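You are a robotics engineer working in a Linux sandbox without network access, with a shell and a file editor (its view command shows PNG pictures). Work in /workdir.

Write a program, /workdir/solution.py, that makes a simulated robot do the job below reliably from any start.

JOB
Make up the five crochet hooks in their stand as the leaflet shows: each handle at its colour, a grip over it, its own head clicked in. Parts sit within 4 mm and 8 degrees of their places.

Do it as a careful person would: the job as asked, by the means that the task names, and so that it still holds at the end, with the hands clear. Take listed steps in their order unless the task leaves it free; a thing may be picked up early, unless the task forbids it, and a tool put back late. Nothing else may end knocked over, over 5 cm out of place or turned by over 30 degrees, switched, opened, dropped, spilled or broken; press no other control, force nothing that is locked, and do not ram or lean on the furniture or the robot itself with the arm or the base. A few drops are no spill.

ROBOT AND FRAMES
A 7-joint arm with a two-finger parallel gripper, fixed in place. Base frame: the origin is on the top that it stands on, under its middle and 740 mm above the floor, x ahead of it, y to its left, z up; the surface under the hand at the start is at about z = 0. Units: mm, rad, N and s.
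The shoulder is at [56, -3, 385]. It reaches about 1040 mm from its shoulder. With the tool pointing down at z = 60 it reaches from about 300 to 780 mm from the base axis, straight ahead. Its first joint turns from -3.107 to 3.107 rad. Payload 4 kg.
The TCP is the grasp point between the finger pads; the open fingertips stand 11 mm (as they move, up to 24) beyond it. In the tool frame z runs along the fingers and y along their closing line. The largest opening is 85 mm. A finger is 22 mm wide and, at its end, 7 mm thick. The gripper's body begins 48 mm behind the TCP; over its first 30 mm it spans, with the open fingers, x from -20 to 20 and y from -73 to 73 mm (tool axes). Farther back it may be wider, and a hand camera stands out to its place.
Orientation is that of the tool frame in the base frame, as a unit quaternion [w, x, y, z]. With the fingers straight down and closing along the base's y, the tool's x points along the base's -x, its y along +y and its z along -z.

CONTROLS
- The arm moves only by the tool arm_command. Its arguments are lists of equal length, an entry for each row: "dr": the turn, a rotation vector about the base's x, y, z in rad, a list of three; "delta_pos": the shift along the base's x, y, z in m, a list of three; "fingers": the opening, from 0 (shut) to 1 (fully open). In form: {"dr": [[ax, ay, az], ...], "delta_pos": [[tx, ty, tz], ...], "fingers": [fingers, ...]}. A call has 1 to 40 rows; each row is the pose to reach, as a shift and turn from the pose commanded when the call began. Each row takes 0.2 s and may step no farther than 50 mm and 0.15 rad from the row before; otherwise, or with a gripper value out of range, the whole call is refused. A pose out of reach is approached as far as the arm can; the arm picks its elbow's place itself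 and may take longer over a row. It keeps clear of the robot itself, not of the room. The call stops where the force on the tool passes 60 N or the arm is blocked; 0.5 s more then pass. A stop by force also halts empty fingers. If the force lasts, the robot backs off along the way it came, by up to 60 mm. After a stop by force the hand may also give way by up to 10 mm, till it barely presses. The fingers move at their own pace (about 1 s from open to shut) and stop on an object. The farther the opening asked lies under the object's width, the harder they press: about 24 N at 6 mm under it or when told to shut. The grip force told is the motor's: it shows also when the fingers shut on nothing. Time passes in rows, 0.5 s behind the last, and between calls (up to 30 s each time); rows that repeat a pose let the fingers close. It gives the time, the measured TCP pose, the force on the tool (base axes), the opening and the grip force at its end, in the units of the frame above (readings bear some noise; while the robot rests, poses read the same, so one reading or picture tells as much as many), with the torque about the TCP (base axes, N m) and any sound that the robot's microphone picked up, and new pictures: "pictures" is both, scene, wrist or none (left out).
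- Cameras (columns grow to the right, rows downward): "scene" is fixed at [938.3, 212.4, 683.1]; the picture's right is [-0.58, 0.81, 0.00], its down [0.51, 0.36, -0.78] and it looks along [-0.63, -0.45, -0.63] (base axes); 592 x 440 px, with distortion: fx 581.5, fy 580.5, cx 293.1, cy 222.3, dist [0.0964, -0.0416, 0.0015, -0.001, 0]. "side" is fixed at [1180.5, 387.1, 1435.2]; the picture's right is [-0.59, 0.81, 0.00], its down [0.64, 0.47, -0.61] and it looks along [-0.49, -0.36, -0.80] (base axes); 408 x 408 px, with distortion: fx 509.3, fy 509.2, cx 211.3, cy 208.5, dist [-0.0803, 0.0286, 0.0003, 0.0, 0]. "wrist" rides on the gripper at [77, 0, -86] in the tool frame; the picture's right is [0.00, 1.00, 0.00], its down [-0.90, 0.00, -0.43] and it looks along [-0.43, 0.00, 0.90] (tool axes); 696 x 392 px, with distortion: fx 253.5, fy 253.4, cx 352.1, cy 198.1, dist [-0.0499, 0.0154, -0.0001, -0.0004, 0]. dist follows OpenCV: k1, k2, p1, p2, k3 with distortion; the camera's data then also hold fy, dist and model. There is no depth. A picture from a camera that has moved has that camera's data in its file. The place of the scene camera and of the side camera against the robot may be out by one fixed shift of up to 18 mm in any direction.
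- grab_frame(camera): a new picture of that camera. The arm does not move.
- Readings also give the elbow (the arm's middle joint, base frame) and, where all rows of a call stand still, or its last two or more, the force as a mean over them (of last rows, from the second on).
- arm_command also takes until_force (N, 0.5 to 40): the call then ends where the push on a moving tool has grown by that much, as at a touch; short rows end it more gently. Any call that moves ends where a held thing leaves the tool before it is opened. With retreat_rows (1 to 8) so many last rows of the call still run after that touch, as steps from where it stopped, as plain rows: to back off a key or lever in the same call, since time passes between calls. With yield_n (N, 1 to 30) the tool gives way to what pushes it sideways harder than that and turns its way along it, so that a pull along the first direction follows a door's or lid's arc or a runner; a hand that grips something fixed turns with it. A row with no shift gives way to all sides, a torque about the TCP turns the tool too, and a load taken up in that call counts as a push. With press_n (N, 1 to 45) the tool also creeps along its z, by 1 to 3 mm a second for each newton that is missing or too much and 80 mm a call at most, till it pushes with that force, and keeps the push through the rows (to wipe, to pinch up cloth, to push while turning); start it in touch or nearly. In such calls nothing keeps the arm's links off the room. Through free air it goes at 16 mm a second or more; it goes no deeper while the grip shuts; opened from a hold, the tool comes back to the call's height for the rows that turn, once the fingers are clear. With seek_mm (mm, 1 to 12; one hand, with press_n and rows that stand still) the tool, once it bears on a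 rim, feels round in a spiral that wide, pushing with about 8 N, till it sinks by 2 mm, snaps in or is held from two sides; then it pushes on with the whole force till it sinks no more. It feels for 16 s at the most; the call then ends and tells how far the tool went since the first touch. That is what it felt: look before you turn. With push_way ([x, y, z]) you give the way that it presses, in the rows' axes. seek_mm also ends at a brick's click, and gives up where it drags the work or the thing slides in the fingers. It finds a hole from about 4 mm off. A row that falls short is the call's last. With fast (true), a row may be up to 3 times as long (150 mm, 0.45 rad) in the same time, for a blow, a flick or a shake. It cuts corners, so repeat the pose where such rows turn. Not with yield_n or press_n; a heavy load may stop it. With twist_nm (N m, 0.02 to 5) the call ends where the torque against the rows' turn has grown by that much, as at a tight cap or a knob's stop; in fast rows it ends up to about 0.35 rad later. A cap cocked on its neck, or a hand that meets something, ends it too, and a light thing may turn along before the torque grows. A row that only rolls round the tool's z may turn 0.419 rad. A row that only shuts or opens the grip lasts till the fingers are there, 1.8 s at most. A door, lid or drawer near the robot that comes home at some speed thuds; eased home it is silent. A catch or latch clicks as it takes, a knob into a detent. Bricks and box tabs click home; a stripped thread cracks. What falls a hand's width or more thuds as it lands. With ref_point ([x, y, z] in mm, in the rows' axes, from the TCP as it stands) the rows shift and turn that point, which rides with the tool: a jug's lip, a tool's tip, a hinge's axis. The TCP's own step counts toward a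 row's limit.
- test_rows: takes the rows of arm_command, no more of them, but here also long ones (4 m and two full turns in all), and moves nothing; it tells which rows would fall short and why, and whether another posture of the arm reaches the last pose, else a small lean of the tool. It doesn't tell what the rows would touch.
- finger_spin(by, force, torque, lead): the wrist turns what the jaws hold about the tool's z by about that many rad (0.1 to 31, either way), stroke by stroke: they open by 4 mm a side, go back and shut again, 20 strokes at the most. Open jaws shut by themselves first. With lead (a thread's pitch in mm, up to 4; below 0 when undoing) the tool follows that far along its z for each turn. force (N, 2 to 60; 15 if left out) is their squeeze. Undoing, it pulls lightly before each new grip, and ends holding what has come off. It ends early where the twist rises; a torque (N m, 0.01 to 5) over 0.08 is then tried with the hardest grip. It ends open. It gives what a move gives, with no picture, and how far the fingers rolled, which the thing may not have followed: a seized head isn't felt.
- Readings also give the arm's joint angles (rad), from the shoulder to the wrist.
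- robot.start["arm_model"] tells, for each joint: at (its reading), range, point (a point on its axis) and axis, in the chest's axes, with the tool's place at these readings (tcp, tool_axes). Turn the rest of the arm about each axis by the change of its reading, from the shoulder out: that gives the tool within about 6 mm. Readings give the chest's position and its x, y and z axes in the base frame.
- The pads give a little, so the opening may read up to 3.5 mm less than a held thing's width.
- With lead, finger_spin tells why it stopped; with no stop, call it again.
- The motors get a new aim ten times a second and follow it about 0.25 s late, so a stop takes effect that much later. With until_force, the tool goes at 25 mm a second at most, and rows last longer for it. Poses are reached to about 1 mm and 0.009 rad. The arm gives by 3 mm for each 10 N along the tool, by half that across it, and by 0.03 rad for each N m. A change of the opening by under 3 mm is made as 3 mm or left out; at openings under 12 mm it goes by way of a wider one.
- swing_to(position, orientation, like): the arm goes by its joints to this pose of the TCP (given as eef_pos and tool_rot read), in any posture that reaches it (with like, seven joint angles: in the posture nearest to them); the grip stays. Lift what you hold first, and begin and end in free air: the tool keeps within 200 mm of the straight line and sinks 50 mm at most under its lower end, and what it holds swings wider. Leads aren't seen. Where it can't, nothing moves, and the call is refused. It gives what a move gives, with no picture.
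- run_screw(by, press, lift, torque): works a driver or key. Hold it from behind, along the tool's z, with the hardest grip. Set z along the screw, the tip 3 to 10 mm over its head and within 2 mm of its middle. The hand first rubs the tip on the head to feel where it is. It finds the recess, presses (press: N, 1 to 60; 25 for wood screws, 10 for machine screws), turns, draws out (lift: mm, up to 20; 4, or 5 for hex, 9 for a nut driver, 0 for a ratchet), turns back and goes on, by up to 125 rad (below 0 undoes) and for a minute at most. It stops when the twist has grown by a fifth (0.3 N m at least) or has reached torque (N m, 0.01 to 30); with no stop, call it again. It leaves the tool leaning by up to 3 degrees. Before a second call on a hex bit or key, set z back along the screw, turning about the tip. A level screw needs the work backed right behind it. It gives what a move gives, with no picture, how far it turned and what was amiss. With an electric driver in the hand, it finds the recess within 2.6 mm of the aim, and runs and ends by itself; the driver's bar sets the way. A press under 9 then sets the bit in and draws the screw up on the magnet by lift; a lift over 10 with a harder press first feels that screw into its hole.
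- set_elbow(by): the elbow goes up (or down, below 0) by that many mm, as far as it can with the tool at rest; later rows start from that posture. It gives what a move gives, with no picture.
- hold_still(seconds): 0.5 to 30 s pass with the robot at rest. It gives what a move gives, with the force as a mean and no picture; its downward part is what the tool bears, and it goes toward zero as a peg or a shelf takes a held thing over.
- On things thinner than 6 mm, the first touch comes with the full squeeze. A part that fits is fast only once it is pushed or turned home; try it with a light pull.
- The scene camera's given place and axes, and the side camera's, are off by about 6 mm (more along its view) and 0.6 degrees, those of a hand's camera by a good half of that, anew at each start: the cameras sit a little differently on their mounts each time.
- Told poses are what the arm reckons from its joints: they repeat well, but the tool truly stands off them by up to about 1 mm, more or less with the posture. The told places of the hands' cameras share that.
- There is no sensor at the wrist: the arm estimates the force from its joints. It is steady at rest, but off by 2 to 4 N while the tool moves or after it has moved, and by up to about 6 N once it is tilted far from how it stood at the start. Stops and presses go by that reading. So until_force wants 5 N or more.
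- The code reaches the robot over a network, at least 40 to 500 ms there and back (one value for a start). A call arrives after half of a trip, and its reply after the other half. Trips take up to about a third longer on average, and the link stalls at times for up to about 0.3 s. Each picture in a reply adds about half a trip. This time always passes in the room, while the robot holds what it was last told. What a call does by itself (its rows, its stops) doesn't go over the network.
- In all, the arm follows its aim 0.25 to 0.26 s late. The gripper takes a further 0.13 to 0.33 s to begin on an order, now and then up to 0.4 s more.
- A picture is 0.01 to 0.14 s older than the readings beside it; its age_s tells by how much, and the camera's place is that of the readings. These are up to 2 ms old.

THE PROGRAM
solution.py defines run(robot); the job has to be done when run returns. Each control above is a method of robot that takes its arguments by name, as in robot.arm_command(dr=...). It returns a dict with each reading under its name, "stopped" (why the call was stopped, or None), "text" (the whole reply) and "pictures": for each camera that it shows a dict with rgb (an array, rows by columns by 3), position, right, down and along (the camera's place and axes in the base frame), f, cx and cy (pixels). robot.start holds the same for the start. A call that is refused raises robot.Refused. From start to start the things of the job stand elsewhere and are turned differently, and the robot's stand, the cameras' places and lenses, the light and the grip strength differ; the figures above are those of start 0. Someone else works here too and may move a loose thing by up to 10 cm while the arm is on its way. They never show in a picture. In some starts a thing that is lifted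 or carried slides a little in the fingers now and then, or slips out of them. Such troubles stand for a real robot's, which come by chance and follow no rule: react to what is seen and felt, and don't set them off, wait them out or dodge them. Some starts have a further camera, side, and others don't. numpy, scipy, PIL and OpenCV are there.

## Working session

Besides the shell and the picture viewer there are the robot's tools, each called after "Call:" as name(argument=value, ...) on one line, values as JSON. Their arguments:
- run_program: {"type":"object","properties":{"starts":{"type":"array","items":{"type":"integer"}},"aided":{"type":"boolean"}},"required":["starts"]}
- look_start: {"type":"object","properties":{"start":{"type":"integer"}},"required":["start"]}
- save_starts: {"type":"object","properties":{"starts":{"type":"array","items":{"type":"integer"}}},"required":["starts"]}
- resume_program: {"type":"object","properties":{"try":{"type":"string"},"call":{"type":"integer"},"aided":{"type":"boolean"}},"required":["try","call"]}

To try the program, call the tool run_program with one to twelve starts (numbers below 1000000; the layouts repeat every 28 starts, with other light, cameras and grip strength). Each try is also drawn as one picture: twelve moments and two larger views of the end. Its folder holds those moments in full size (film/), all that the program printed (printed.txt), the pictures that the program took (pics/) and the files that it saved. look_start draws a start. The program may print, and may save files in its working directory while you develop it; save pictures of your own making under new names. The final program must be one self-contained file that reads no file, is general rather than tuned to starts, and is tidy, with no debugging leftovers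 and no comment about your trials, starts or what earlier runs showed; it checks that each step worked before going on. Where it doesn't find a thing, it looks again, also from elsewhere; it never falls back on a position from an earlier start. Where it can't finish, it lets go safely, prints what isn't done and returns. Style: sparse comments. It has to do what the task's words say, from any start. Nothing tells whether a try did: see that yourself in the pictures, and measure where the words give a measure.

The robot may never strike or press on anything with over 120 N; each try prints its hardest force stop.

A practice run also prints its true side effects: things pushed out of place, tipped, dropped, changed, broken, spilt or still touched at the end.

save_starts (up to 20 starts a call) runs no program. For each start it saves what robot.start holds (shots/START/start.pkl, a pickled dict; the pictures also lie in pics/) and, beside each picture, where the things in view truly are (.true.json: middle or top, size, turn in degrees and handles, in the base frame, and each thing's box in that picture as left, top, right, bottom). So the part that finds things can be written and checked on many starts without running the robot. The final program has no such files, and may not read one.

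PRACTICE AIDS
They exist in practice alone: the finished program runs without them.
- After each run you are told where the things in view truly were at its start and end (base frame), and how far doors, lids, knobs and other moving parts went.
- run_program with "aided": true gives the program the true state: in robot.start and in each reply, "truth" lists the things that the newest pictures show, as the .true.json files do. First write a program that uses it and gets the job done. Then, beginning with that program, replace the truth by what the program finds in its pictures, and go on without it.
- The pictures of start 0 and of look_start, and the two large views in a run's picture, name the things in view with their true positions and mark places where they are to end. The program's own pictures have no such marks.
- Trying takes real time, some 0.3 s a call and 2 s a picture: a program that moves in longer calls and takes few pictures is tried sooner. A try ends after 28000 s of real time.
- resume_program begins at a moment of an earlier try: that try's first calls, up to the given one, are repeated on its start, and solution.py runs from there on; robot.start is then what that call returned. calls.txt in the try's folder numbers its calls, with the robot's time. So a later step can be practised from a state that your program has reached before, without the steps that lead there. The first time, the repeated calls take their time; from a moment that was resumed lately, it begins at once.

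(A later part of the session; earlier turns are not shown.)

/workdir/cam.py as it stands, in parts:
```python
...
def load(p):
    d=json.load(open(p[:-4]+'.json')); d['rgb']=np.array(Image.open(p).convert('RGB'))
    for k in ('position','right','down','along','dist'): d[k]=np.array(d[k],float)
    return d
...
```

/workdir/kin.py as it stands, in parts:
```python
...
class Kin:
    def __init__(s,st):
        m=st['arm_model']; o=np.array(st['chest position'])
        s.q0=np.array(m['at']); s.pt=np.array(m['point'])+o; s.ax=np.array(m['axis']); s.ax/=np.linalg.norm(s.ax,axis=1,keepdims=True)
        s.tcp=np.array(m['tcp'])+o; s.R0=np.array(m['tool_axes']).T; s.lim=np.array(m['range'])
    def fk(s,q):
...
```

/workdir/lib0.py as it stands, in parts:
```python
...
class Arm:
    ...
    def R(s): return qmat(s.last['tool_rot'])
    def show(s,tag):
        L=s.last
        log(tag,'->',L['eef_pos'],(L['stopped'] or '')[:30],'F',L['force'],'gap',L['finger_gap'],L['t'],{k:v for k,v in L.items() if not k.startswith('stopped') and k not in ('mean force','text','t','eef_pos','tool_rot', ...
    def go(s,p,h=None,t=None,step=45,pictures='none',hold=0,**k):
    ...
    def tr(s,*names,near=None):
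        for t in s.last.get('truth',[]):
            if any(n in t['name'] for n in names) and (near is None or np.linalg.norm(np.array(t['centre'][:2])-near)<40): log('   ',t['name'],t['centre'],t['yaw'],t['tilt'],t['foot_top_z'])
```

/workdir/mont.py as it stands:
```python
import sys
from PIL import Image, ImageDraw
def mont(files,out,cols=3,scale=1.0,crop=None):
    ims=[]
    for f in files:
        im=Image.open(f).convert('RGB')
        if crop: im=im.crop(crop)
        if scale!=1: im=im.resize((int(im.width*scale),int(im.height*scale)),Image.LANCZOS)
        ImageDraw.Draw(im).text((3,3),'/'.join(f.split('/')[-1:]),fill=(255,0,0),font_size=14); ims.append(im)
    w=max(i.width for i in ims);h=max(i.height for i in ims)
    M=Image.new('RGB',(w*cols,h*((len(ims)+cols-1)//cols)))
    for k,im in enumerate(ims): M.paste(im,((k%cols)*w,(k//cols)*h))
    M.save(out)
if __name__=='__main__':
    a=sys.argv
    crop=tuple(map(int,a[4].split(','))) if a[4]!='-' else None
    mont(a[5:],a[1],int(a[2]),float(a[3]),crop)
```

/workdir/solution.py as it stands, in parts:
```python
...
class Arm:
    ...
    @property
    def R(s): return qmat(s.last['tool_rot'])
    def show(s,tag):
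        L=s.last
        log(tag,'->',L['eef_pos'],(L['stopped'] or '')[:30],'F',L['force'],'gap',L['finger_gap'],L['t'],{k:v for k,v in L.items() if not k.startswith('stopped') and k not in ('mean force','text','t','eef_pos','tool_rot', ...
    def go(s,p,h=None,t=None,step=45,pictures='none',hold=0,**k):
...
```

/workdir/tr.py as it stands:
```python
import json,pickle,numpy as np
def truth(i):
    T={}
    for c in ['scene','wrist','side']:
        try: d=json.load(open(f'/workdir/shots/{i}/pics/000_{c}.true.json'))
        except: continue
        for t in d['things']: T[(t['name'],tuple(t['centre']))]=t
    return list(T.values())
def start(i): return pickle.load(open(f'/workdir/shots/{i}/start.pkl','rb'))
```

```bash
cd /workdir/runs/007_start0/pics; ls *wrist.png | tr '\n' ' '; F=($(ls *wrist.png)); python3 /workdir/mont.py /workdir/v/b.png 5 2.6 285,150,425,330 ${F[8]} ${F[10]} ${F[11]} ${F[14]} ${F[15]} ${F[20]} ${F[21]} ${F[22]} ${F[24]} ${F[25]}
```

```text
000_wrist.png 003_wrist.png 006_wrist.png 008_wrist.png 010_wrist.png 014_wrist.png 018_wrist.png 021_wrist.png 025_wrist.png 026_wrist.png 027_wrist.png 029_wrist.png 031_wrist.png 033_wrist.png 037_wrist.png 038_wrist.png 039_wrist.png 041_wrist.png 042_wrist.png 043_wrist.png 046_wrist.png 047_wrist.png 048_wrist.png 049_wrist.png 050_wrist.png 051_wrist.png 053_wrist.png 054_wrist.png 055_wrist.png 057_wrist.png 058_wrist.png 
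```

View /workdir/v/b.png

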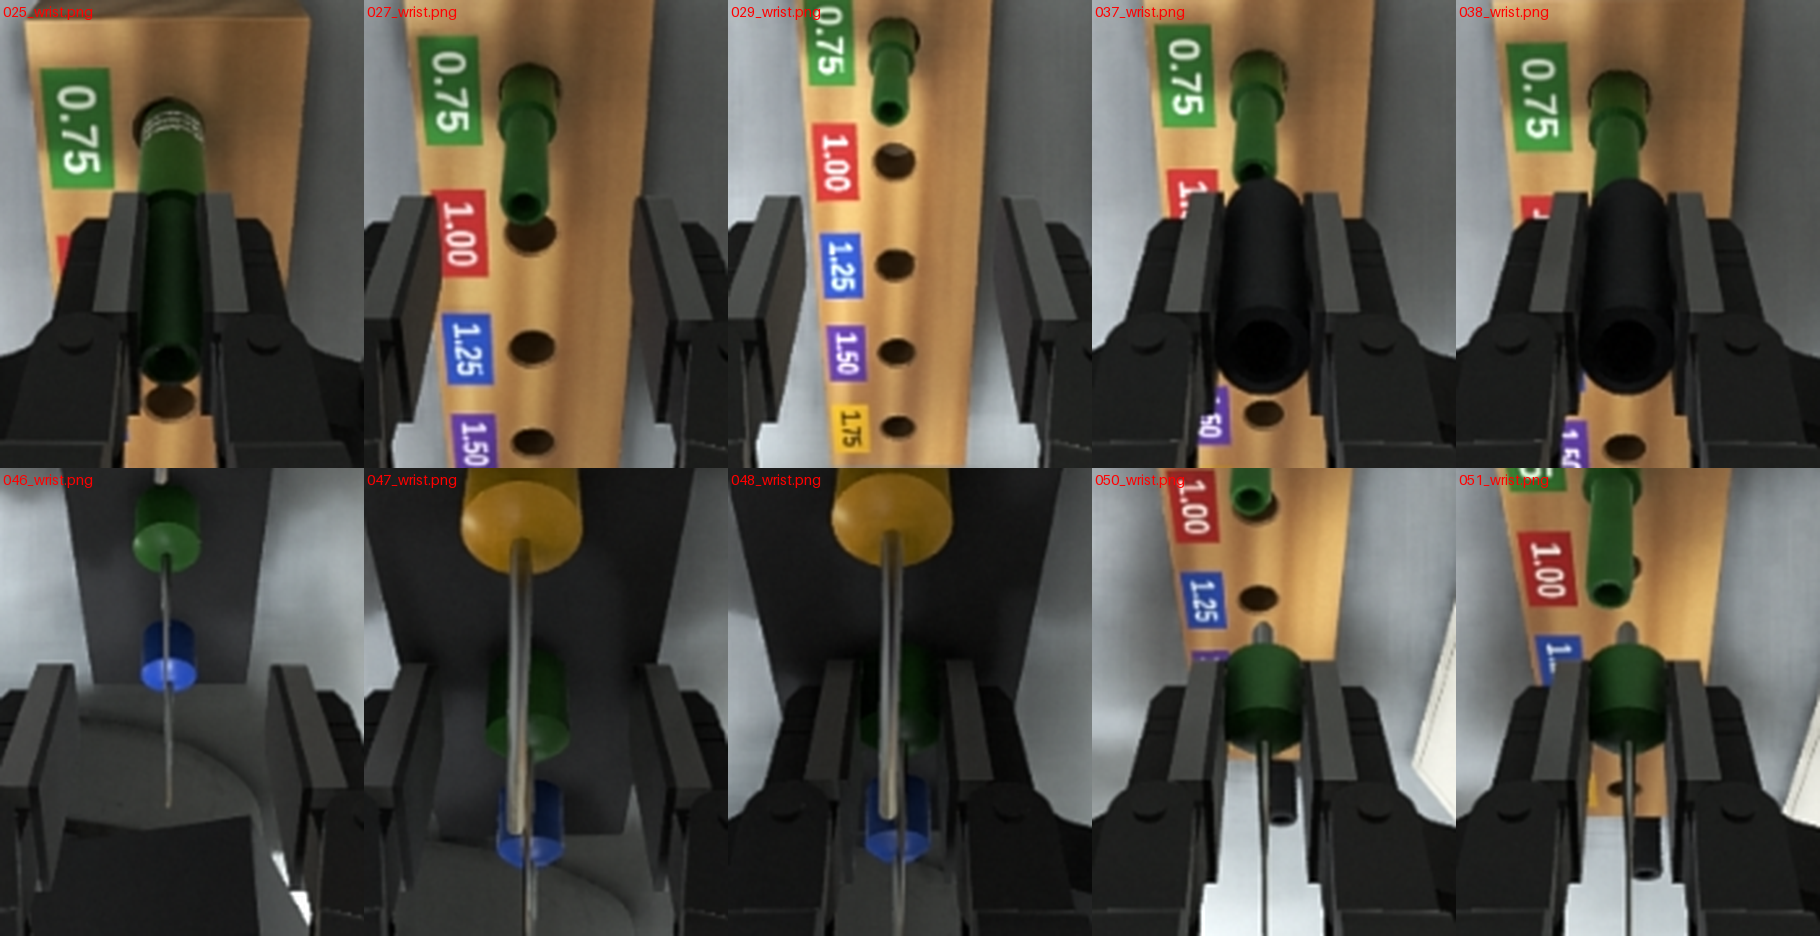

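```bash
cd /workdir
python3 - <<'E'
from tr import *; from cam import *
np.set_printoptions(suppress=True,precision=3,linewidth=200)
for i in range(0,28,4):
    s=start(i)
    print(i,[(c,p['rgb'].shape[:2],p['f'],p['cx'],p['cy'],p['model'],p['dist'][:2]) for c,p in s['pictures'].items()])
H={}
for i in range(28):
    s=start(i)
    for c in ('wrist','scene'):
        p=s['pictures'][c]; d=json.load(open(f'shots/{i}/pics/000_{c}.true.json'))
        hsv=cv2.cvtColor(p['rgb'].astype(np.float32)/255,cv2.COLOR_RGB2HSV)
        for t in d['things']:
            l,tp,r,b=t['box']; w=hsv[max(tp,0):b+1,max(l,0):r+1].reshape(-1,3)
            if len(w)<20 or 'grip' in t['name']: continue
            ch=w[:,1]*w[:,2]; k=ch>np.percentile(ch,85) if 'stand' not in t['name'] else (ch>np.percentile(ch,65))&(w[:,0]<60)
            if not k.any() or np.median(w[k,1])<.3: continue
            m=w[k]; h=np.degrees(np.angle(np.exp(1j*np.radians(m[:,0])).mean()))%360
            if h>330:h-=360
            H.setdefault((t['name'],c),[]).append([h,np.median(m[:,1]),np.median(m[:,2])])
for k,v in sorted(H.items()):
    v=np.array(v); print(k,len(v),'H',np.percentile(v[:,0],[5,25,50,75,95]).round(),'S',np.percentile(v[:,1],[5,50,95]).round(2),'V',np.percentile(v[:,2],[5,50,95]).round(2))
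E
python3 mont.py v/a.png 4 0.68 - $(for i in 4 6 7 10 13 14 19 20 21 22 23 25; do cp shots/$i/pics/000_wrist.png v/w$i.png; echo v/w$i.png; done)
```

```text
0 [('scene', (440, 592), 581.5, 293.1, 222.3, 'radial', array([ 0.096, -0.042])), ('wrist', (392, 696), 253.5, 352.1, 198.1, 'radial', array([-0.05 ,  0.015])), ('side', (408, 408), 509.3, 211.3, 208.5, 'radial', array([-0.08 ,  0.029]))]
4 [('scene', (440, 592), 544.5, 293.1, 222.3, 'radial', array([ 0.096, -0.042])), ('wrist', (392, 696), 253.5, 352.1, 198.1, 'radial', array([-0.05 ,  0.015])), ('side', (408, 408), 509.3, 211.3, 208.5, 'radial', array([-0.08 ,  0.029]))]
8 [('scene', (440, 592), 555.0, 293.1, 222.3, 'radial', array([ 0.096, -0.042])), ('wrist', (392, 696), 253.5, 352.1, 198.1, 'radial', array([-0.05 ,  0.015])), ('side', (408, 408), 509.3, 211.3, 208.5, 'radial', array([-0.08 ,  0.029]))]
12 [('scene', (440, 592), 548.6, 293.1, 222.3, 'radial', array([ 0.096, -0.042])), ('wrist', (392, 696), 253.5, 352.1, 198.1, 'radial', array([-0.05 ,  0.015])), ('side', (408, 408), 509.3, 211.3, 208.5, 'radial', array([-0.08 ,  0.029]))]
16 [('scene', (440, 592), 557.1, 293.1, 222.3, 'radial', array([ 0.096, -0.042])), ('wrist', (392, 696), 253.5, 352.1, 198.1, 'radial', array([-0.05 ,  0.015])), ('side', (408, 408), 509.3, 211.3, 208.5, 'radial', array([-0.08 ,  0.029]))]
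20 [('scene', (440, 592), 536.3, 293.1, 222.3, 'radial', array([ 0.096, -0.042])), ('wrist', (392, 696), 253.5, 352.1, 198.1, 'radial', array([-0.05 ,  0.015])), ('side', (408, 408), 509.3, 211.3, 208.5, 'radial', array([-0.08 ,  0.029]))]
24 [('scene', (440, 592), 576.8, 293.1, 222.3, 'radial', array([ 0.096, -0.042])), ('wrist', (392, 696), 253.5, 352.1, 198.1, 'radial', array([-0.05 ,  0.015])), ('side', (408, 408), 509.3, 211.3, 208.5, 'radial', array([-0.08 ,  0.029]))]Traceback (most recent call last):
  File "<stdin>", line 13, in <module>
KeyError: 'box'
```

View /workdir/v/a.png

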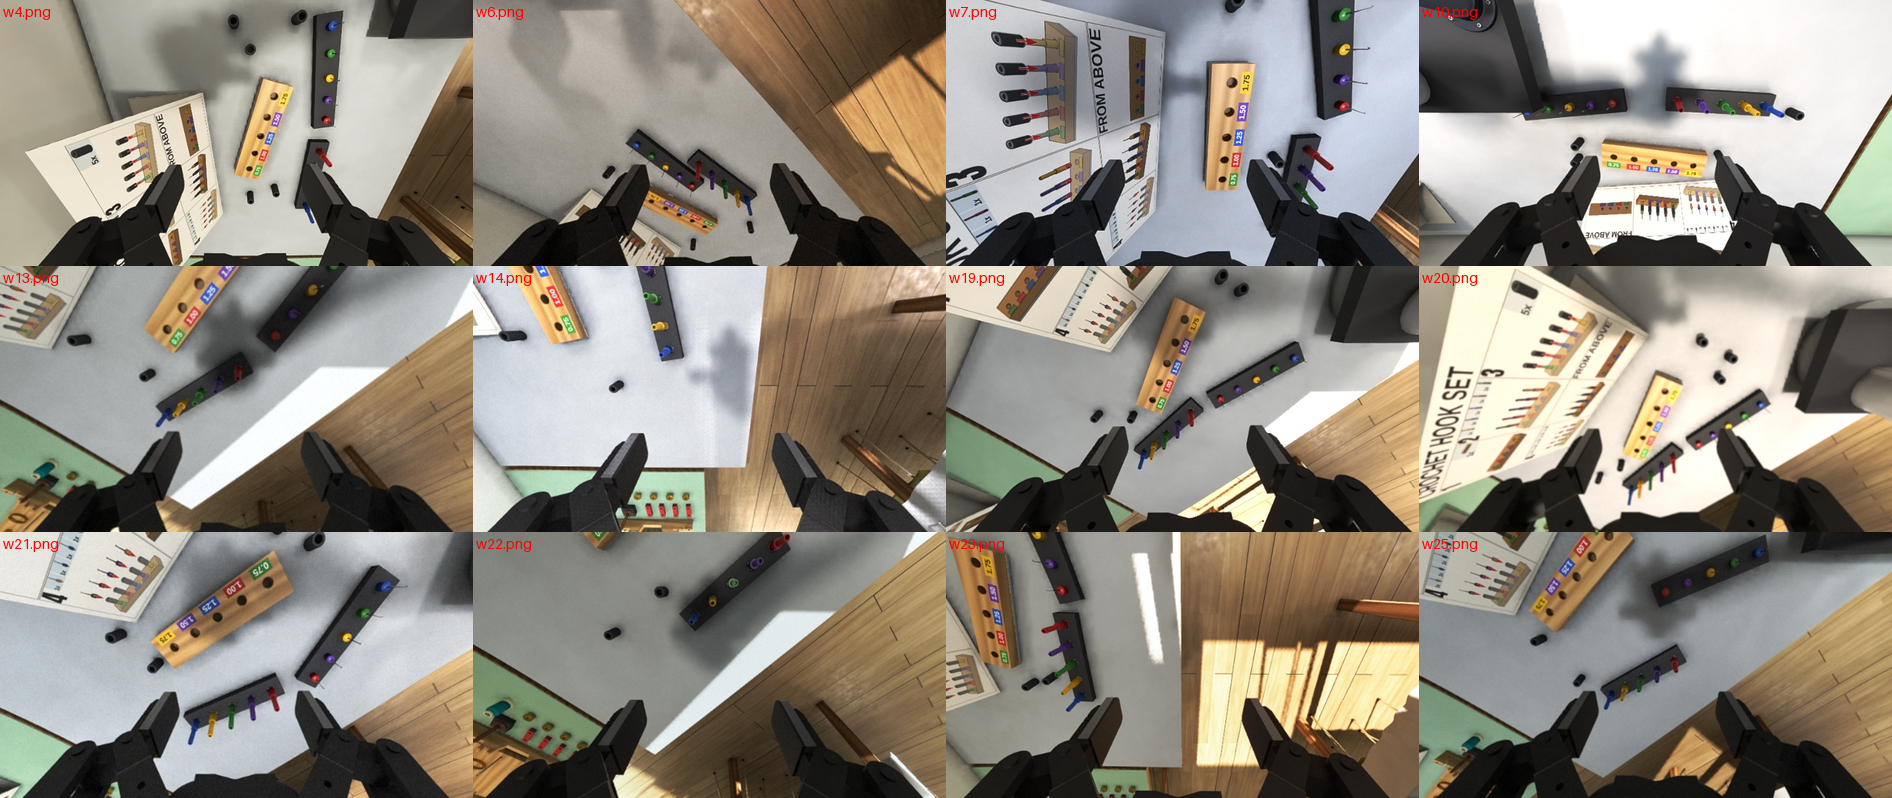

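```bash
cd /workdir; mkdir -p src; cat > src/a_base.py <<'E'
"""Makes up five crochet hooks in their stand: handles, then grips, then heads."""
import itertools

import cv2
import numpy as np
from scipy.optimize import least_squares
from scipy.spatial.transform import Rotation

# Lengths are in mm and angles in rad. Colours are in the order of the stand's labels.
COLOURS = ("green", "red", "blue", "purple", "yellow")
UP = np.array([0.0, 0.0, 1.0])


def turn(vector):
    return Rotation.from_rotvec(vector).as_matrix()


def about(axis, angle):
    """Rotation matrices about x, y or z (0, 1, 2) for an array of angles."""
    return turn(np.asarray(angle, float).reshape(-1, 1) * np.eye(3)[axis]).reshape(np.shape(angle) + (3, 3))


def tool_frame(heading, tilt):
    """The camera looks toward heading; a positive tilt lowers the camera's side."""
    return about(2, heading) @ about(1, np.pi - np.asarray(tilt))


def wrap(angle):
    return (angle + np.pi) % (2 * np.pi) - np.pi


def at(xy, z):
    return np.array([xy[0], xy[1], z], float)


def unit(v):
    return v / np.maximum(np.linalg.norm(v, axis=-1, keepdims=True), 1e-9)


def carry(pose, points):
    """Points of a thing's own frame in the base frame, for a pose (x, y, yaw)."""
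    return np.asarray(points, float) @ about(2, pose[2]).T + at(pose, 0)


# ---------------------------------------------------------------- the hand

CAMERA_AT = np.array([77.0, 0.0, -86.0])


def tip_reach(gap):
    """How far the fingertips stand beyond the TCP."""
    return np.sqrt(57.5 ** 2 - (gap / 2 - 5.7) ** 2) - 33.0


def finger_links(gap):
    """Each link of a finger: its ends in the tool's y and z, its radius and its half width."""
    h, e = gap / 2, tip_reach(gap)
    drive = 0.68 - 0.8 * gap / 85
    inner, outer = (h + 7.5, e - 44.5), (h + 25.5, e - 51)
    knuckle = (30.6 + 31.7 * np.cos(drive), -83.5 + 31.7 * np.sin(drive))
    return [((h + 4, e - 4), (h + 4, e - 34), 4, 11), ((h + 9, e - 22), (h + 10, e - 40), 5.5, 8),
            (inner, outer, 6.5, 13.5), ((13.2, -77.5), inner, 6.5, 19.5),
            (outer, knuckle, 6.5, 13.5), (knuckle, (30.6, -83.5), 7, 13.5)]


def hand_solids(gap):
    """The parts of the hand that its own camera sees, each as the corners of a convex solid."""
    ring = np.exp(1j * np.pi / 4 * (np.arange(8) + 0.5)) * 1.06
    solids = [np.array(list(itertools.product((-20, 20), (-26, 26), (-80, -48))), float),
              np.array([(40 * c.real, 40 * c.imag, z) for c in ring for z in (-72, -100)])]
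    for side in (-1, 1):
        h, e = gap / 2, tip_reach(gap)
        solids.append(np.array(list(itertools.product((-11, 11), (side * h, side * (h + 7.5)), (e, e - 38)))))
        for a, b, r, w in finger_links(gap)[1:]:
            solids.append(np.array([(x, side * (y + r * c.real), z + r * c.imag)
                                    for y, z in (a, b) for c in ring for x in (-w, w)]))
    return solids


def hand_balls(gap):
    """Balls (x, y, z, radius) in the tool frame that fill the hand, its camera and the wrist."""
    balls = []
    for (a, b, r, w), side in itertools.product(finger_links(gap), (-1, 1)):
        count = int(np.hypot(*np.subtract(a, b)) / (1.5 * r)) + 2
        for (y, z), x in itertools.product(np.linspace(a, b, count), np.linspace(r - w, w - r, 2 + (w > 2 * r))):
            balls.append((x, side * y, z, r))
    balls += [(x, y, -59, 11) for x in (-9, 9) for y in (-15, 0, 15)]
    balls += [(0, 0, z, 42) for z in (-105, -130)] + [(0, 0, z, 50) for z in range(-165, -330, -35)]
    balls += [(82 + 0.9 * s, y, -96 + 0.43 * s, 20) for s in (-10, 10) for y in (-10, 10)]
    balls += [(55, 0, -125, 22)] + [(62, y, -172, 28) for y in (-25, 25)]
    return np.array(balls, float)


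# ---------------------------------------------------------------- the arm

class Kinematics:
    def __init__(self, start):
        model, chest = start["arm_model"], np.array(start["chest position"])
        self.rest, self.limits = np.array(model["at"]), np.array(model["range"])
        self.points, self.axes = np.array(model["point"]) + chest, unit(np.array(model["axis"]))
        self.tcp, self.frame = np.array(model["tcp"]) + chest, np.array(model["tool_axes"]).T
        self.shoulder = at(self.points[0], self.points[1][2])
        self.upper, self.fore, self.hand = (np.linalg.norm(a - b) for a, b in (
            self.points[[1, 3]], self.points[[3, 5]], (self.points[5], self.tcp)))

    def bearing(self, p):
        return np.arctan2(p[1] - self.shoulder[1], p[0] - self.shoulder[0])

    def forward(self, q):
        frame, shift = np.eye(3), np.zeros(3)
        for point, axis, angle in zip(self.points, self.axes, q - self.rest):
            step = turn(axis * angle)
            shift, frame = shift + frame @ (point - step @ point), frame @ step
        return frame @ self.tcp + shift, frame @ self.frame

    def inverse(self, p, frame, flip=False):
        """Joint angles with the elbow up, and their least margin to a limit, for arrays of poses."""
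        wrist = p - self.hand * frame[..., 2] - self.shoulder
        r, d = np.hypot(wrist[..., 0], wrist[..., 1]), np.linalg.norm(wrist, axis=-1)
        a, b = self.upper, self.fore
        q1 = np.arctan2(wrist[..., 1], wrist[..., 0])
        q2 = np.arctan2(r, wrist[..., 2]) - np.arccos(np.clip((a * a + d * d - b * b) / (2 * a * d), -1, 1))
        q4 = np.arccos(np.clip((d * d - a * a - b * b) / (2 * a * b), -1, 1))
        m = np.swapaxes(about(2, q1) @ about(1, q2 + q4), -1, -2) @ frame @ about(2, np.pi)
        q5, q6 = -np.arctan2(m[..., 1, 2], m[..., 0, 2]), np.arccos(np.clip(m[..., 2, 2], -1, 1))
        q7 = -np.arctan2(m[..., 2, 1], -m[..., 2, 0])
        if flip:
            q5, q6, q7 = wrap(q5 + np.pi), -q6, wrap(q7 + np.pi)
        q = np.stack([q1, q2, 0 * q1, q4, q5, q6, q7], -1)
        margin = np.minimum(q - self.limits[:, 0], self.limits[:, 1] - q).min(-1)
        return q, np.minimum(margin, q4 - 0.22)


# ---------------------------------------------------------------- pictures

class View:
    """A picture with its camera. fix corrects the camera's told place (mm) and axes (rad)."""

    def __init__(self, picture, fix=np.zeros(6), gap=None):
        self.rgb = np.asarray(picture["rgb"], np.float32)
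        u, _, vt = np.linalg.svd(np.array([picture[k] for k in ("right", "down", "along")], float))
        self.told_axes, self.told_place = u @ vt, np.array(picture["position"], float)
        self.focal = np.array([picture["f"], picture.get("fy", picture["f"])])
        self.centre = np.array([picture["cx"], picture["cy"]])
        self.dist = np.array(picture.get("dist", np.zeros(5)), float)
        self.gap, self.cache = gap, {}
        self.refit(fix)

    def refit(self, fix):
        self.axes = turn(fix[3:]) @ self.told_axes
        self.place = self.told_place + fix[:3] @ self.told_axes
        self.cache.pop("hand", None)

    def project(self, points):
        local = (points - self.place) @ self.axes.T
        depth = np.maximum(local[..., 2], 1.0)
        x, y = local[..., 0] / depth, local[..., 1] / depth
        r2 = np.minimum(x * x + y * y, 1.5 * np.sum((self.centre / self.focal) ** 2))
        k1, k2, p1, p2, k3 = self.dist
        scale = 1 + r2 * (k1 + r2 * (k2 + r2 * k3))
        bent = np.stack([x * scale + 2 * p1 * x * y + p2 * (r2 + 2 * x * x),
                         y * scale + 2 * p2 * x * y + p1 * (r2 + 2 * y * y)], -1)
        return bent * self.focal + self.centre

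    def on_plane(self, pixels, z):
        matrix = np.array([[self.focal[0], 0, self.centre[0]], [0, self.focal[1], self.centre[1]], [0, 0, 1]])
        flat = cv2.undistortPoints(np.array(pixels, float).reshape(-1, 1, 2), matrix, self.dist)[:, 0]
        rays = np.c_[flat, np.ones(len(flat))] @ self.axes
        return self.place + rays * (z - self.place[2]) / np.minimum(rays[:, 2:], -1e-3)

    def tool(self):
        """The tool's pose, from the told pose of the camera that rides on it."""
        frame = self.told_axes.T @ CAMERA_AXES
        return self.told_place - frame @ CAMERA_AT, frame

    def paint(self, mask, points, grow=0):
        outline = cv2.convexHull(np.clip(self.project(points) * 16, -3e4, 3e4).astype(np.int32))
        cv2.fillConvexPoly(mask, outline, 1, shift=4)
        if grow:
            cv2.polylines(mask, [outline], True, 1, 2 * grow, shift=4)

    def hand_mask(self):
        if "hand" not in self.cache:
            mask = np.zeros(self.rgb.shape[:2], np.uint8)
            if self.gap is not None:
                tcp, frame = self.tool()
                for solid in hand_solids(self.gap):
                    self.paint(mask, solid @ frame.T + tcp, 2)
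            self.cache["hand"] = mask
        return self.cache["hand"]


CAMERA_AXES = np.array([[0, 1, 0], [-0.9030, 0, -0.4297], [-0.4297, 0, 0.9030]])
E
python3 - <<'E'
import sys; sys.path.insert(0,'src')
from a_base import *
import cam,tr
from PIL import Image
np.set_printoptions(suppress=True,precision=4,linewidth=200)
A=[];B=[]
for i in range(28):
    s=tr.start(i); k=Kinematics(s); v=View(s['pictures']['wrist'])
    A.append(v.told_axes@k.frame); B.append((v.told_place-np.array(s['eef_pos']))@k.frame)
    q,m=k.inverse(k.tcp,k.frame); p,R=k.forward(q)
    if i<3: print(q,m,p-k.tcp,Rotation.from_matrix(R@k.frame.T).as_rotvec())
print(np.mean(A,0),np.std(A,0).max(),np.mean(B,0),np.std(B,0))
ims=[]
for f,g in [('runs/007_start0/pics/000_wrist.png',85),('runs/007_start0/pics/027_wrist.png',38.7),('runs/007_start0/pics/025_wrist.png',10.8),('runs/007_start0/pics/050_wrist.png',16.1)]:
    c=cam.load(f); v=View(c,gap=g); m=v.hand_mask(); im=(255*(c['rgb']/255)**.5).astype(np.uint8)
    e=cv2.morphologyEx(m,cv2.MORPH_GRADIENT,np.ones((2,2))); im[e>0]=(255,0,0); ims.append(im[180:])
M=np.vstack([np.hstack(ims[:2]),np.hstack(ims[2:])])
sc=[]
for n,g in [('010',0),('017',42),('002',85)]:
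    w=View(cam.load(f'runs/004_start0/pics/{n}_wrist.png')); c=cam.load(f'runs/004_start0/pics/{n}_scene.png'); v=View(c); p,R=w.tool()
    b=hand_balls(g); P=b[:,:3]@R.T+p; uv=v.project(P); d=np.linalg.norm(P-v.place,axis=1)
    im=cv2.resize((255*(c['rgb']/255)**.5).astype(np.uint8),None,fx=2,fy=2); m=np.zeros(im.shape[:2],np.uint8)
    for u,r in zip(uv,b[:,3]*v.focal[0]/d): cv2.circle(m,tuple((u*2).astype(int)),int(r*2),1,-1)
    e=cv2.morphologyEx(m,cv2.MORPH_GRADIENT,np.ones((2,2))); im[e>0]=(255,0,0); sc.append(im[:560,330:794])
Image.fromarray(np.vstack([M,np.hstack(sc)])).resize((1392*5//4,984*5//4),Image.LANCZOS).save('v/a.png'); print(len(b))
E
```

```text
[-0.9987  0.3231 -0.      1.713  -0.      1.1054 -2.1431] 0.817765911467289 [1.0907 0.7496 0.1059] [-0.      0.0001 -0.0002]
[-0.5646  0.5725 -0.      1.4756  0.0001  1.0936 -2.5765] 0.47787415781592557 [0.7598 1.1548 0.0512] [-0.     -0.0002  0.    ]
[-0.6348  0.4763 -0.      1.3883  0.0001  1.2764 -2.506 ] 0.5482966833248604 [0.7548 1.1851 0.0092] [ 0.     -0.0002 -0.    ]
[[ 0.0005  1.     -0.0002]
 [-0.9028  0.0003 -0.4301]
 [-0.4301  0.0004  0.9028]] 0.0009950100246826634 [ 76.7663  -0.0305 -86.6371] [0.2047 0.1407 0.1572]
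194
```

View /workdir/v/a.png

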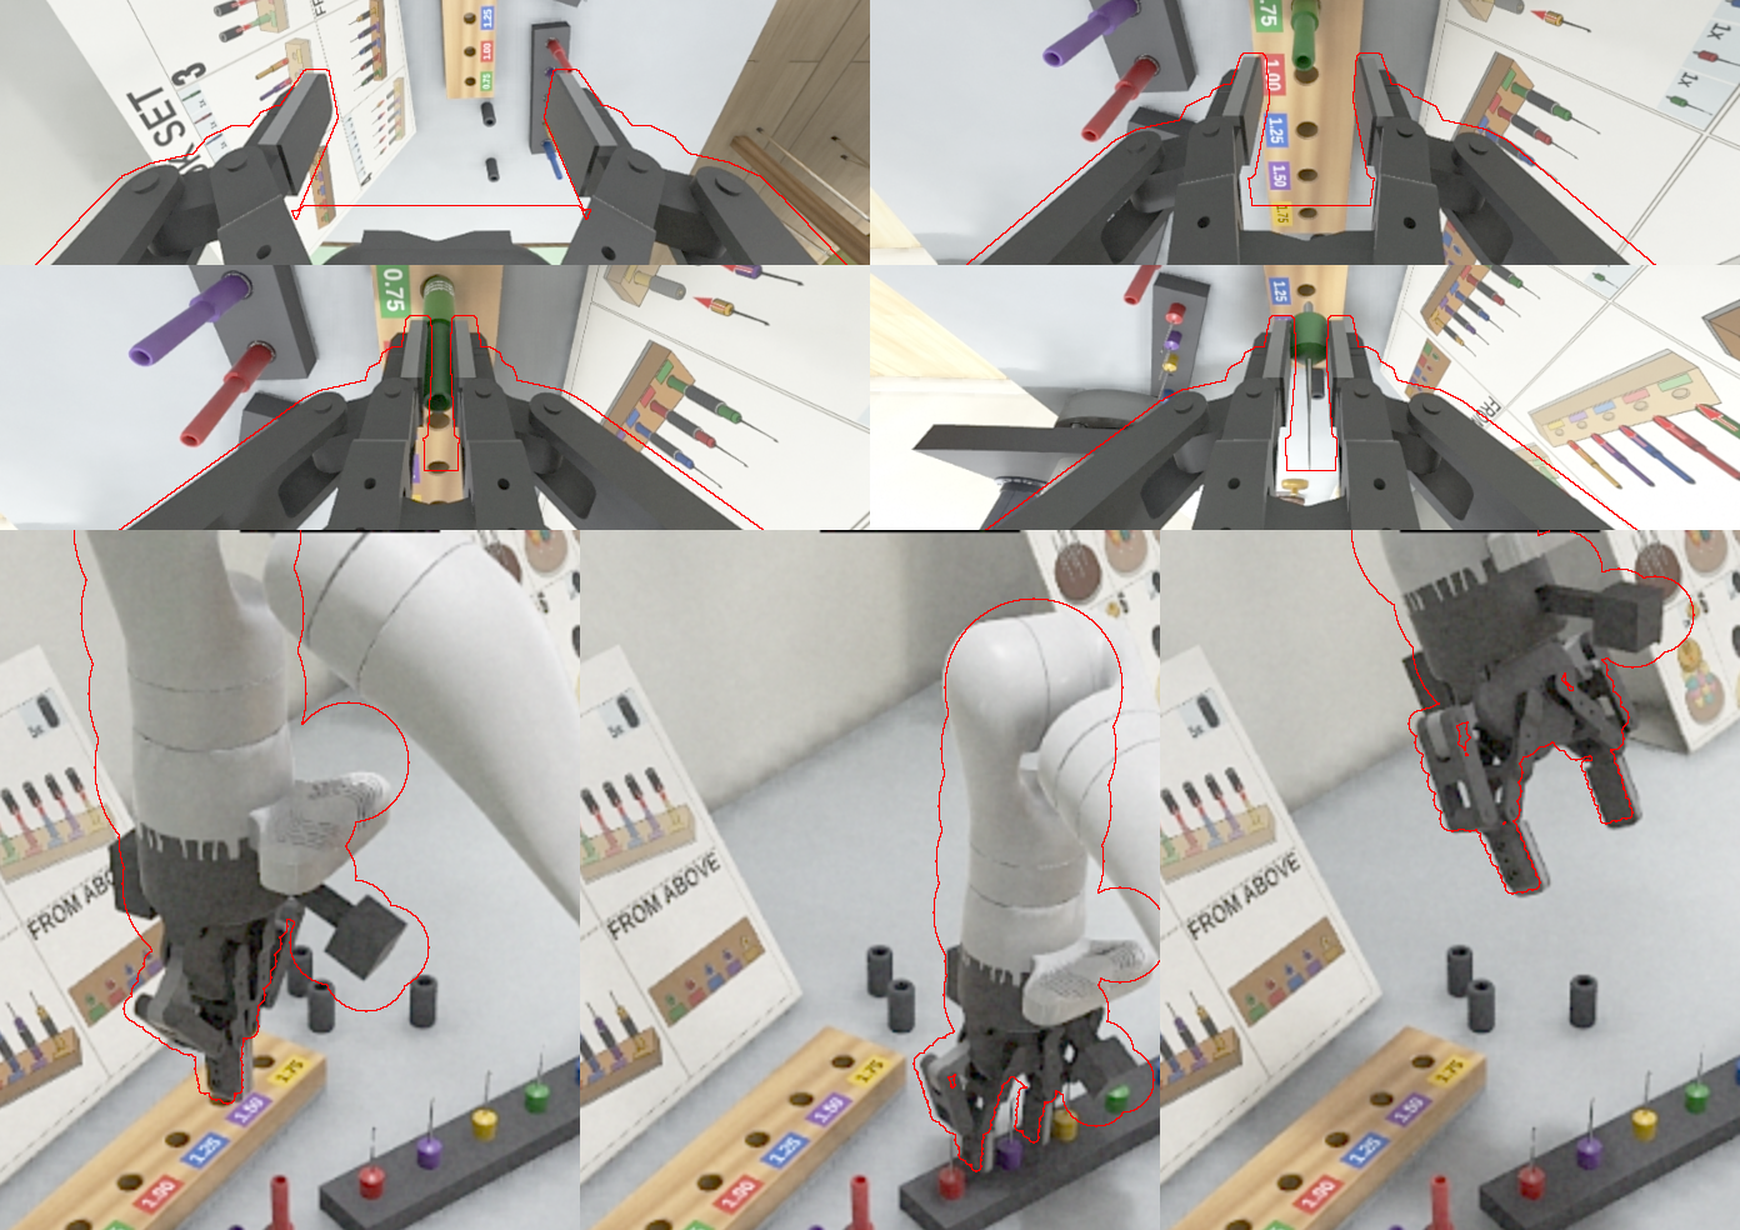

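```bash
cd /workdir; python3 - <<'E'
s=open('src/a_base.py').read()
s=s.replace('CAMERA_AT = np.array([77.0, 0.0, -86.0])','CAMERA_AT = np.array([76.8, 0.0, -86.6])\nCAMERA_AXES = np.array([[0, 1, 0], [-0.9028, 0, -0.4301], [-0.4301, 0, 0.9028]])')
s=s[:s.index('\n\nCAMERA_AXES = np.array([[0, 1, 0], [-0.9030')]
s=s.replace('(-26, 26), (-80, -48)','(-22, 22), (-80, -62)').replace('for z in (-72, -100)','for z in (-76, -100)')
s=s.replace('''balls += [(x, y, -59, 11)''','''balls += [(x, y, -68, 12)''')
s=s.replace('''balls += [(82 + 0.9 * s, y, -96 + 0.43 * s, 20) for s in (-10, 10) for y in (-10, 10)]
    balls += [(55, 0, -125, 22)] + [(62, y, -172, 28) for y in (-25, 25)]''','''balls += [(82 + 0.9 * s, y, -96 + 0.43 * s, 18) for s in (-7, 7) for y in (-7, 7)]
    balls += [(55, 0, -115, 18), (-42, 0, -122, 26)] + [(60, y, -168, 26) for y in (-25, 25)]''')
open('src/a_base.py','w').write(s)
E
cat > src/c_move.py <<'E'


# ---------------------------------------------------------------- moving

class Trouble(Exception):
    """A step did not work."""


class Room:
    """What the hand must keep off: upright cylinders, boxes on the top, and the leaning leaflet."""

    def __init__(self):
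        self.posts = [(60, 0, 52, 460), (-50, 175, 45, 1500)]
        self.boxes = [(15, 45, 0, 106, 172, 101)]
        self.leaflet = None

    def clearance(self, balls, p, frame):
        """The least distance of the balls from all that, for arrays of tool poses."""
        points = (balls[:, :3] @ np.swapaxes(frame, -1, -2) + p[..., None, :]).astype(np.float32)
        x, y, z = np.moveaxis(points, -1, 0)

        def beyond(aside, above):
            return np.hypot(np.maximum(aside, 0), np.maximum(above, 0)) + np.minimum(np.maximum(aside, above), 0)

        def local(cx, cy, yaw):
            c, s = np.float32(np.cos(yaw)), np.float32(np.sin(yaw))
            return (x - cx) * c + (y - cy) * s, (y - cy) * c - (x - cx) * s

        least = np.full(z.shape, 200, np.float32)
        for cx, cy, radius, top in np.array(self.posts, np.float32):
            least = np.minimum(least, beyond(np.hypot(x - cx, y - cy) - radius, z - top))
        for cx, cy, yaw, half_u, half_v, top in np.array(self.boxes, np.float32):
            u, v = local(cx, cy, yaw)
            least = np.minimum(least, beyond(beyond(abs(u) - half_u, abs(v) - half_v), z - top))
        if self.leaflet is not None:
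            u, v = local(*np.float32(self.leaflet))
            wedge = np.maximum(np.maximum(z * np.sin(LEAN) - v * np.cos(LEAN), v - 200), z - LEAFLET[1] * np.cos(LEAN))
            least = np.minimum(least, beyond(abs(u) - LEAFLET[0] / 2, wedge) - 6)
        return (least - balls[:, 3]).min(-1)


class Arm:
    """The robot's controls, by absolute poses. p and frame are the pose last commanded."""

    def __init__(self, robot):
        self.robot, self.reply, self.model = robot, robot.start, Kinematics(robot.start)
        self.opening = 85.0
        self.resync()

    @property
    def here(self):
        return np.array(self.reply["eef_pos"], float)

    @property
    def gap(self):
        return self.reply["finger_gap"]

    def resync(self):
        w, x, y, z = self.reply["tool_rot"]
        self.p, self.frame = self.here, Rotation.from_quat([x, y, z, w]).as_matrix()

    def rows(self, p, frame, step, rest):
        shift, spin = p - self.p, Rotation.from_matrix(frame @ self.frame.T).as_rotvec()
        count = int(max(np.linalg.norm(shift) / step, np.linalg.norm(spin) / 0.12)) + 1
        shares = np.minimum(np.arange(1, count + rest + 1) / count, 1)[:, None]
        return dict(dr=(shares * spin).tolist(), delta_pos=(shares * shift / 1000).tolist(),
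                    fingers=[self.opening / 85] * len(shares))

    def move(self, p=None, frame=None, step=40, rest=0, picture=False, **options):
        """A straight move; tells whether it was stopped."""
        p = self.p if p is None else np.array(p, float)
        frame = self.frame if frame is None else frame
        self.reply = self.robot.arm_command(**self.rows(p, frame, step, rest + 2 * picture),
                                            pictures="wrist" if picture else "none", **options)
        self.p, self.frame = p, frame
        stopped = bool(self.reply["stopped"])
        if stopped or "press_n" in options:
            self.p = self.here
        trace("move", p.round(1), options, self.reply)  # DEV
        return stopped

    def fingers(self, opening):
        self.opening = opening
        self.move()

    def posture(self, p, frame):
        """The joint angles for a pose, with the wrist as it is now where that has room; or None."""
        now = np.array(self.reply["joint angles"])
        options = [self.model.inverse(p, frame, flip) for flip in (False, True)]
        options = [(np.abs(q - now).max() + 3 * (abs(q[4]) > 2) + 10 * max(0, 0.15 - margin), k, q)
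                   for k, (q, margin) in enumerate(options) if margin > 0.01]
        return min(options)[2] if options else None

    def swing(self, p, frame, q):
        x, y, z, w = Rotation.from_matrix(frame).as_quat()
        self.reply = self.robot.swing_to(position=list(map(float, p)), orientation=[w, x, y, z], like=q.tolist())
        self.p, self.frame = np.array(p, float), frame
        trace("swing", self.p.round(1), q.round(2), self.reply)  # DEV
        if self.reply["stopped"] or np.linalg.norm(self.here - p) > 8:
            self.resync()
            raise Trouble("the arm did not get to where it was sent")
E
cat > src/dev.py <<'E'
import pickle, time
_LOG = [None]
def log(*a):
    if _LOG[0] is None: _LOG[0] = open('log.txt', 'w')
    with np.printoptions(suppress=True, precision=2, linewidth=200):
        print(*a, file=_LOG[0], flush=True)
def trace(tag, a, b, L):
    extra = {k: v for k, v in L.items() if not k.startswith('stopped') and k not in ('mean force','text','t','eef_pos','tool_rot','force','ft_torque','finger_gap','gripper_force','joint angles','elbow','chest position','chest axes','truth','pictures',"joints allow a turn about the tool's z of")}
    log('   .', L['t'], tag, a, b if len(b) else '', '->', L['eef_pos'], (L['stopped'] or '')[:70], 'F', L['force'], 'gap', L['finger_gap'], extra or '', 'q', np.round(L['joint angles'], 2))
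def keep(name, obj):
    pickle.dump(obj, open(name + '.pkl', 'wb'))
E
cat src/a_base.py src/c_move.py src/dev.py > solution.py; cat >> solution.py <<'E'
def run(robot):
    arm=Arm(robot); K=arm.model; T={}
    def upd(r):
        for t in r.get('truth',[]): T[(t['name'],tuple(t['centre']))]=t
    upd(robot.start); shots=[]
    def shot(tag,p,h,t=0.0):
        R=tool_frame(h,t); p=np.array(p,float); q=arm.posture(p,R)
        if q is None: log('no posture',tag,p,h); return False
        try: arm.swing(p,R,q)
        except (robot.Refused,Trouble) as e: log('refused',tag,e); return False
        arm.move(picture=True); upd(arm.reply)
        pic=dict(arm.reply['pictures']['wrist']); shots.append(dict(tag=tag,pic=pic,gap=arm.gap,tcp=arm.here,h=h,t=t)); return True
    st=[t for t in T.values() if 'stand' in t['name']][0]; c=np.array(st['centre'][:2]); yaw=np.radians(st['yaw'])
    def near(c,hi=620,lo=300):
        d=c-K.shoulder[:2]; r=np.linalg.norm(d); return K.shoulder[:2]+d/r*np.clip(r,lo,hi)
    arm.opening=0; arm.move(at(arm.p,max(arm.p[2],310)))
    b=K.bearing(c); u=np.array([np.cos(yaw),np.sin(yaw)])
    if u@[np.cos(b),np.sin(b)]<0: u=-u
    a=np.arctan2(u[1],u[0]); v=np.array([-u[1],u[0]])
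    shot('survey',at(near(c),310),a+np.pi/2)
    shot('survey',at(near(c+u*170+v*110),310),a+np.pi/2)
    shot('survey',at(near(c-u*170+v*110),310),a-np.pi/2)
    shot('survey',at(near(c),310),a-np.pi/2)
    for z,h in ((190,a-np.pi/2),(190,a+np.pi),(190,a+np.pi/2),(130,a+np.pi/2)): shot('calib',at(near(c,690),z),h)
    arm.fingers(34)
    def hover(tag,t,z):
        p=np.array(t['centre'][:2]); h=K.bearing(p)+np.pi
        arm.move(at(arm.p,200))
        if shot(tag,at(p,200),h): 
            arm.move(at(p,z),picture=True); shots.append(dict(tag=tag+'low',pic=dict(arm.reply['pictures']['wrist']),gap=arm.gap,tcp=arm.here,h=h,t=0))
    rad=lambda t:abs(np.linalg.norm(np.array(t['centre'][:2])-[60,0])-480)
    for k,z in (('handle',125),('head',110),('grip',80)):
        hover(k,min((t for t in T.values() if k in t['name']),key=rad),z)
    keep('shots',dict(shots=shots,truth=list(T.values()),start=robot.start))
E
```

```text
(no output)
```

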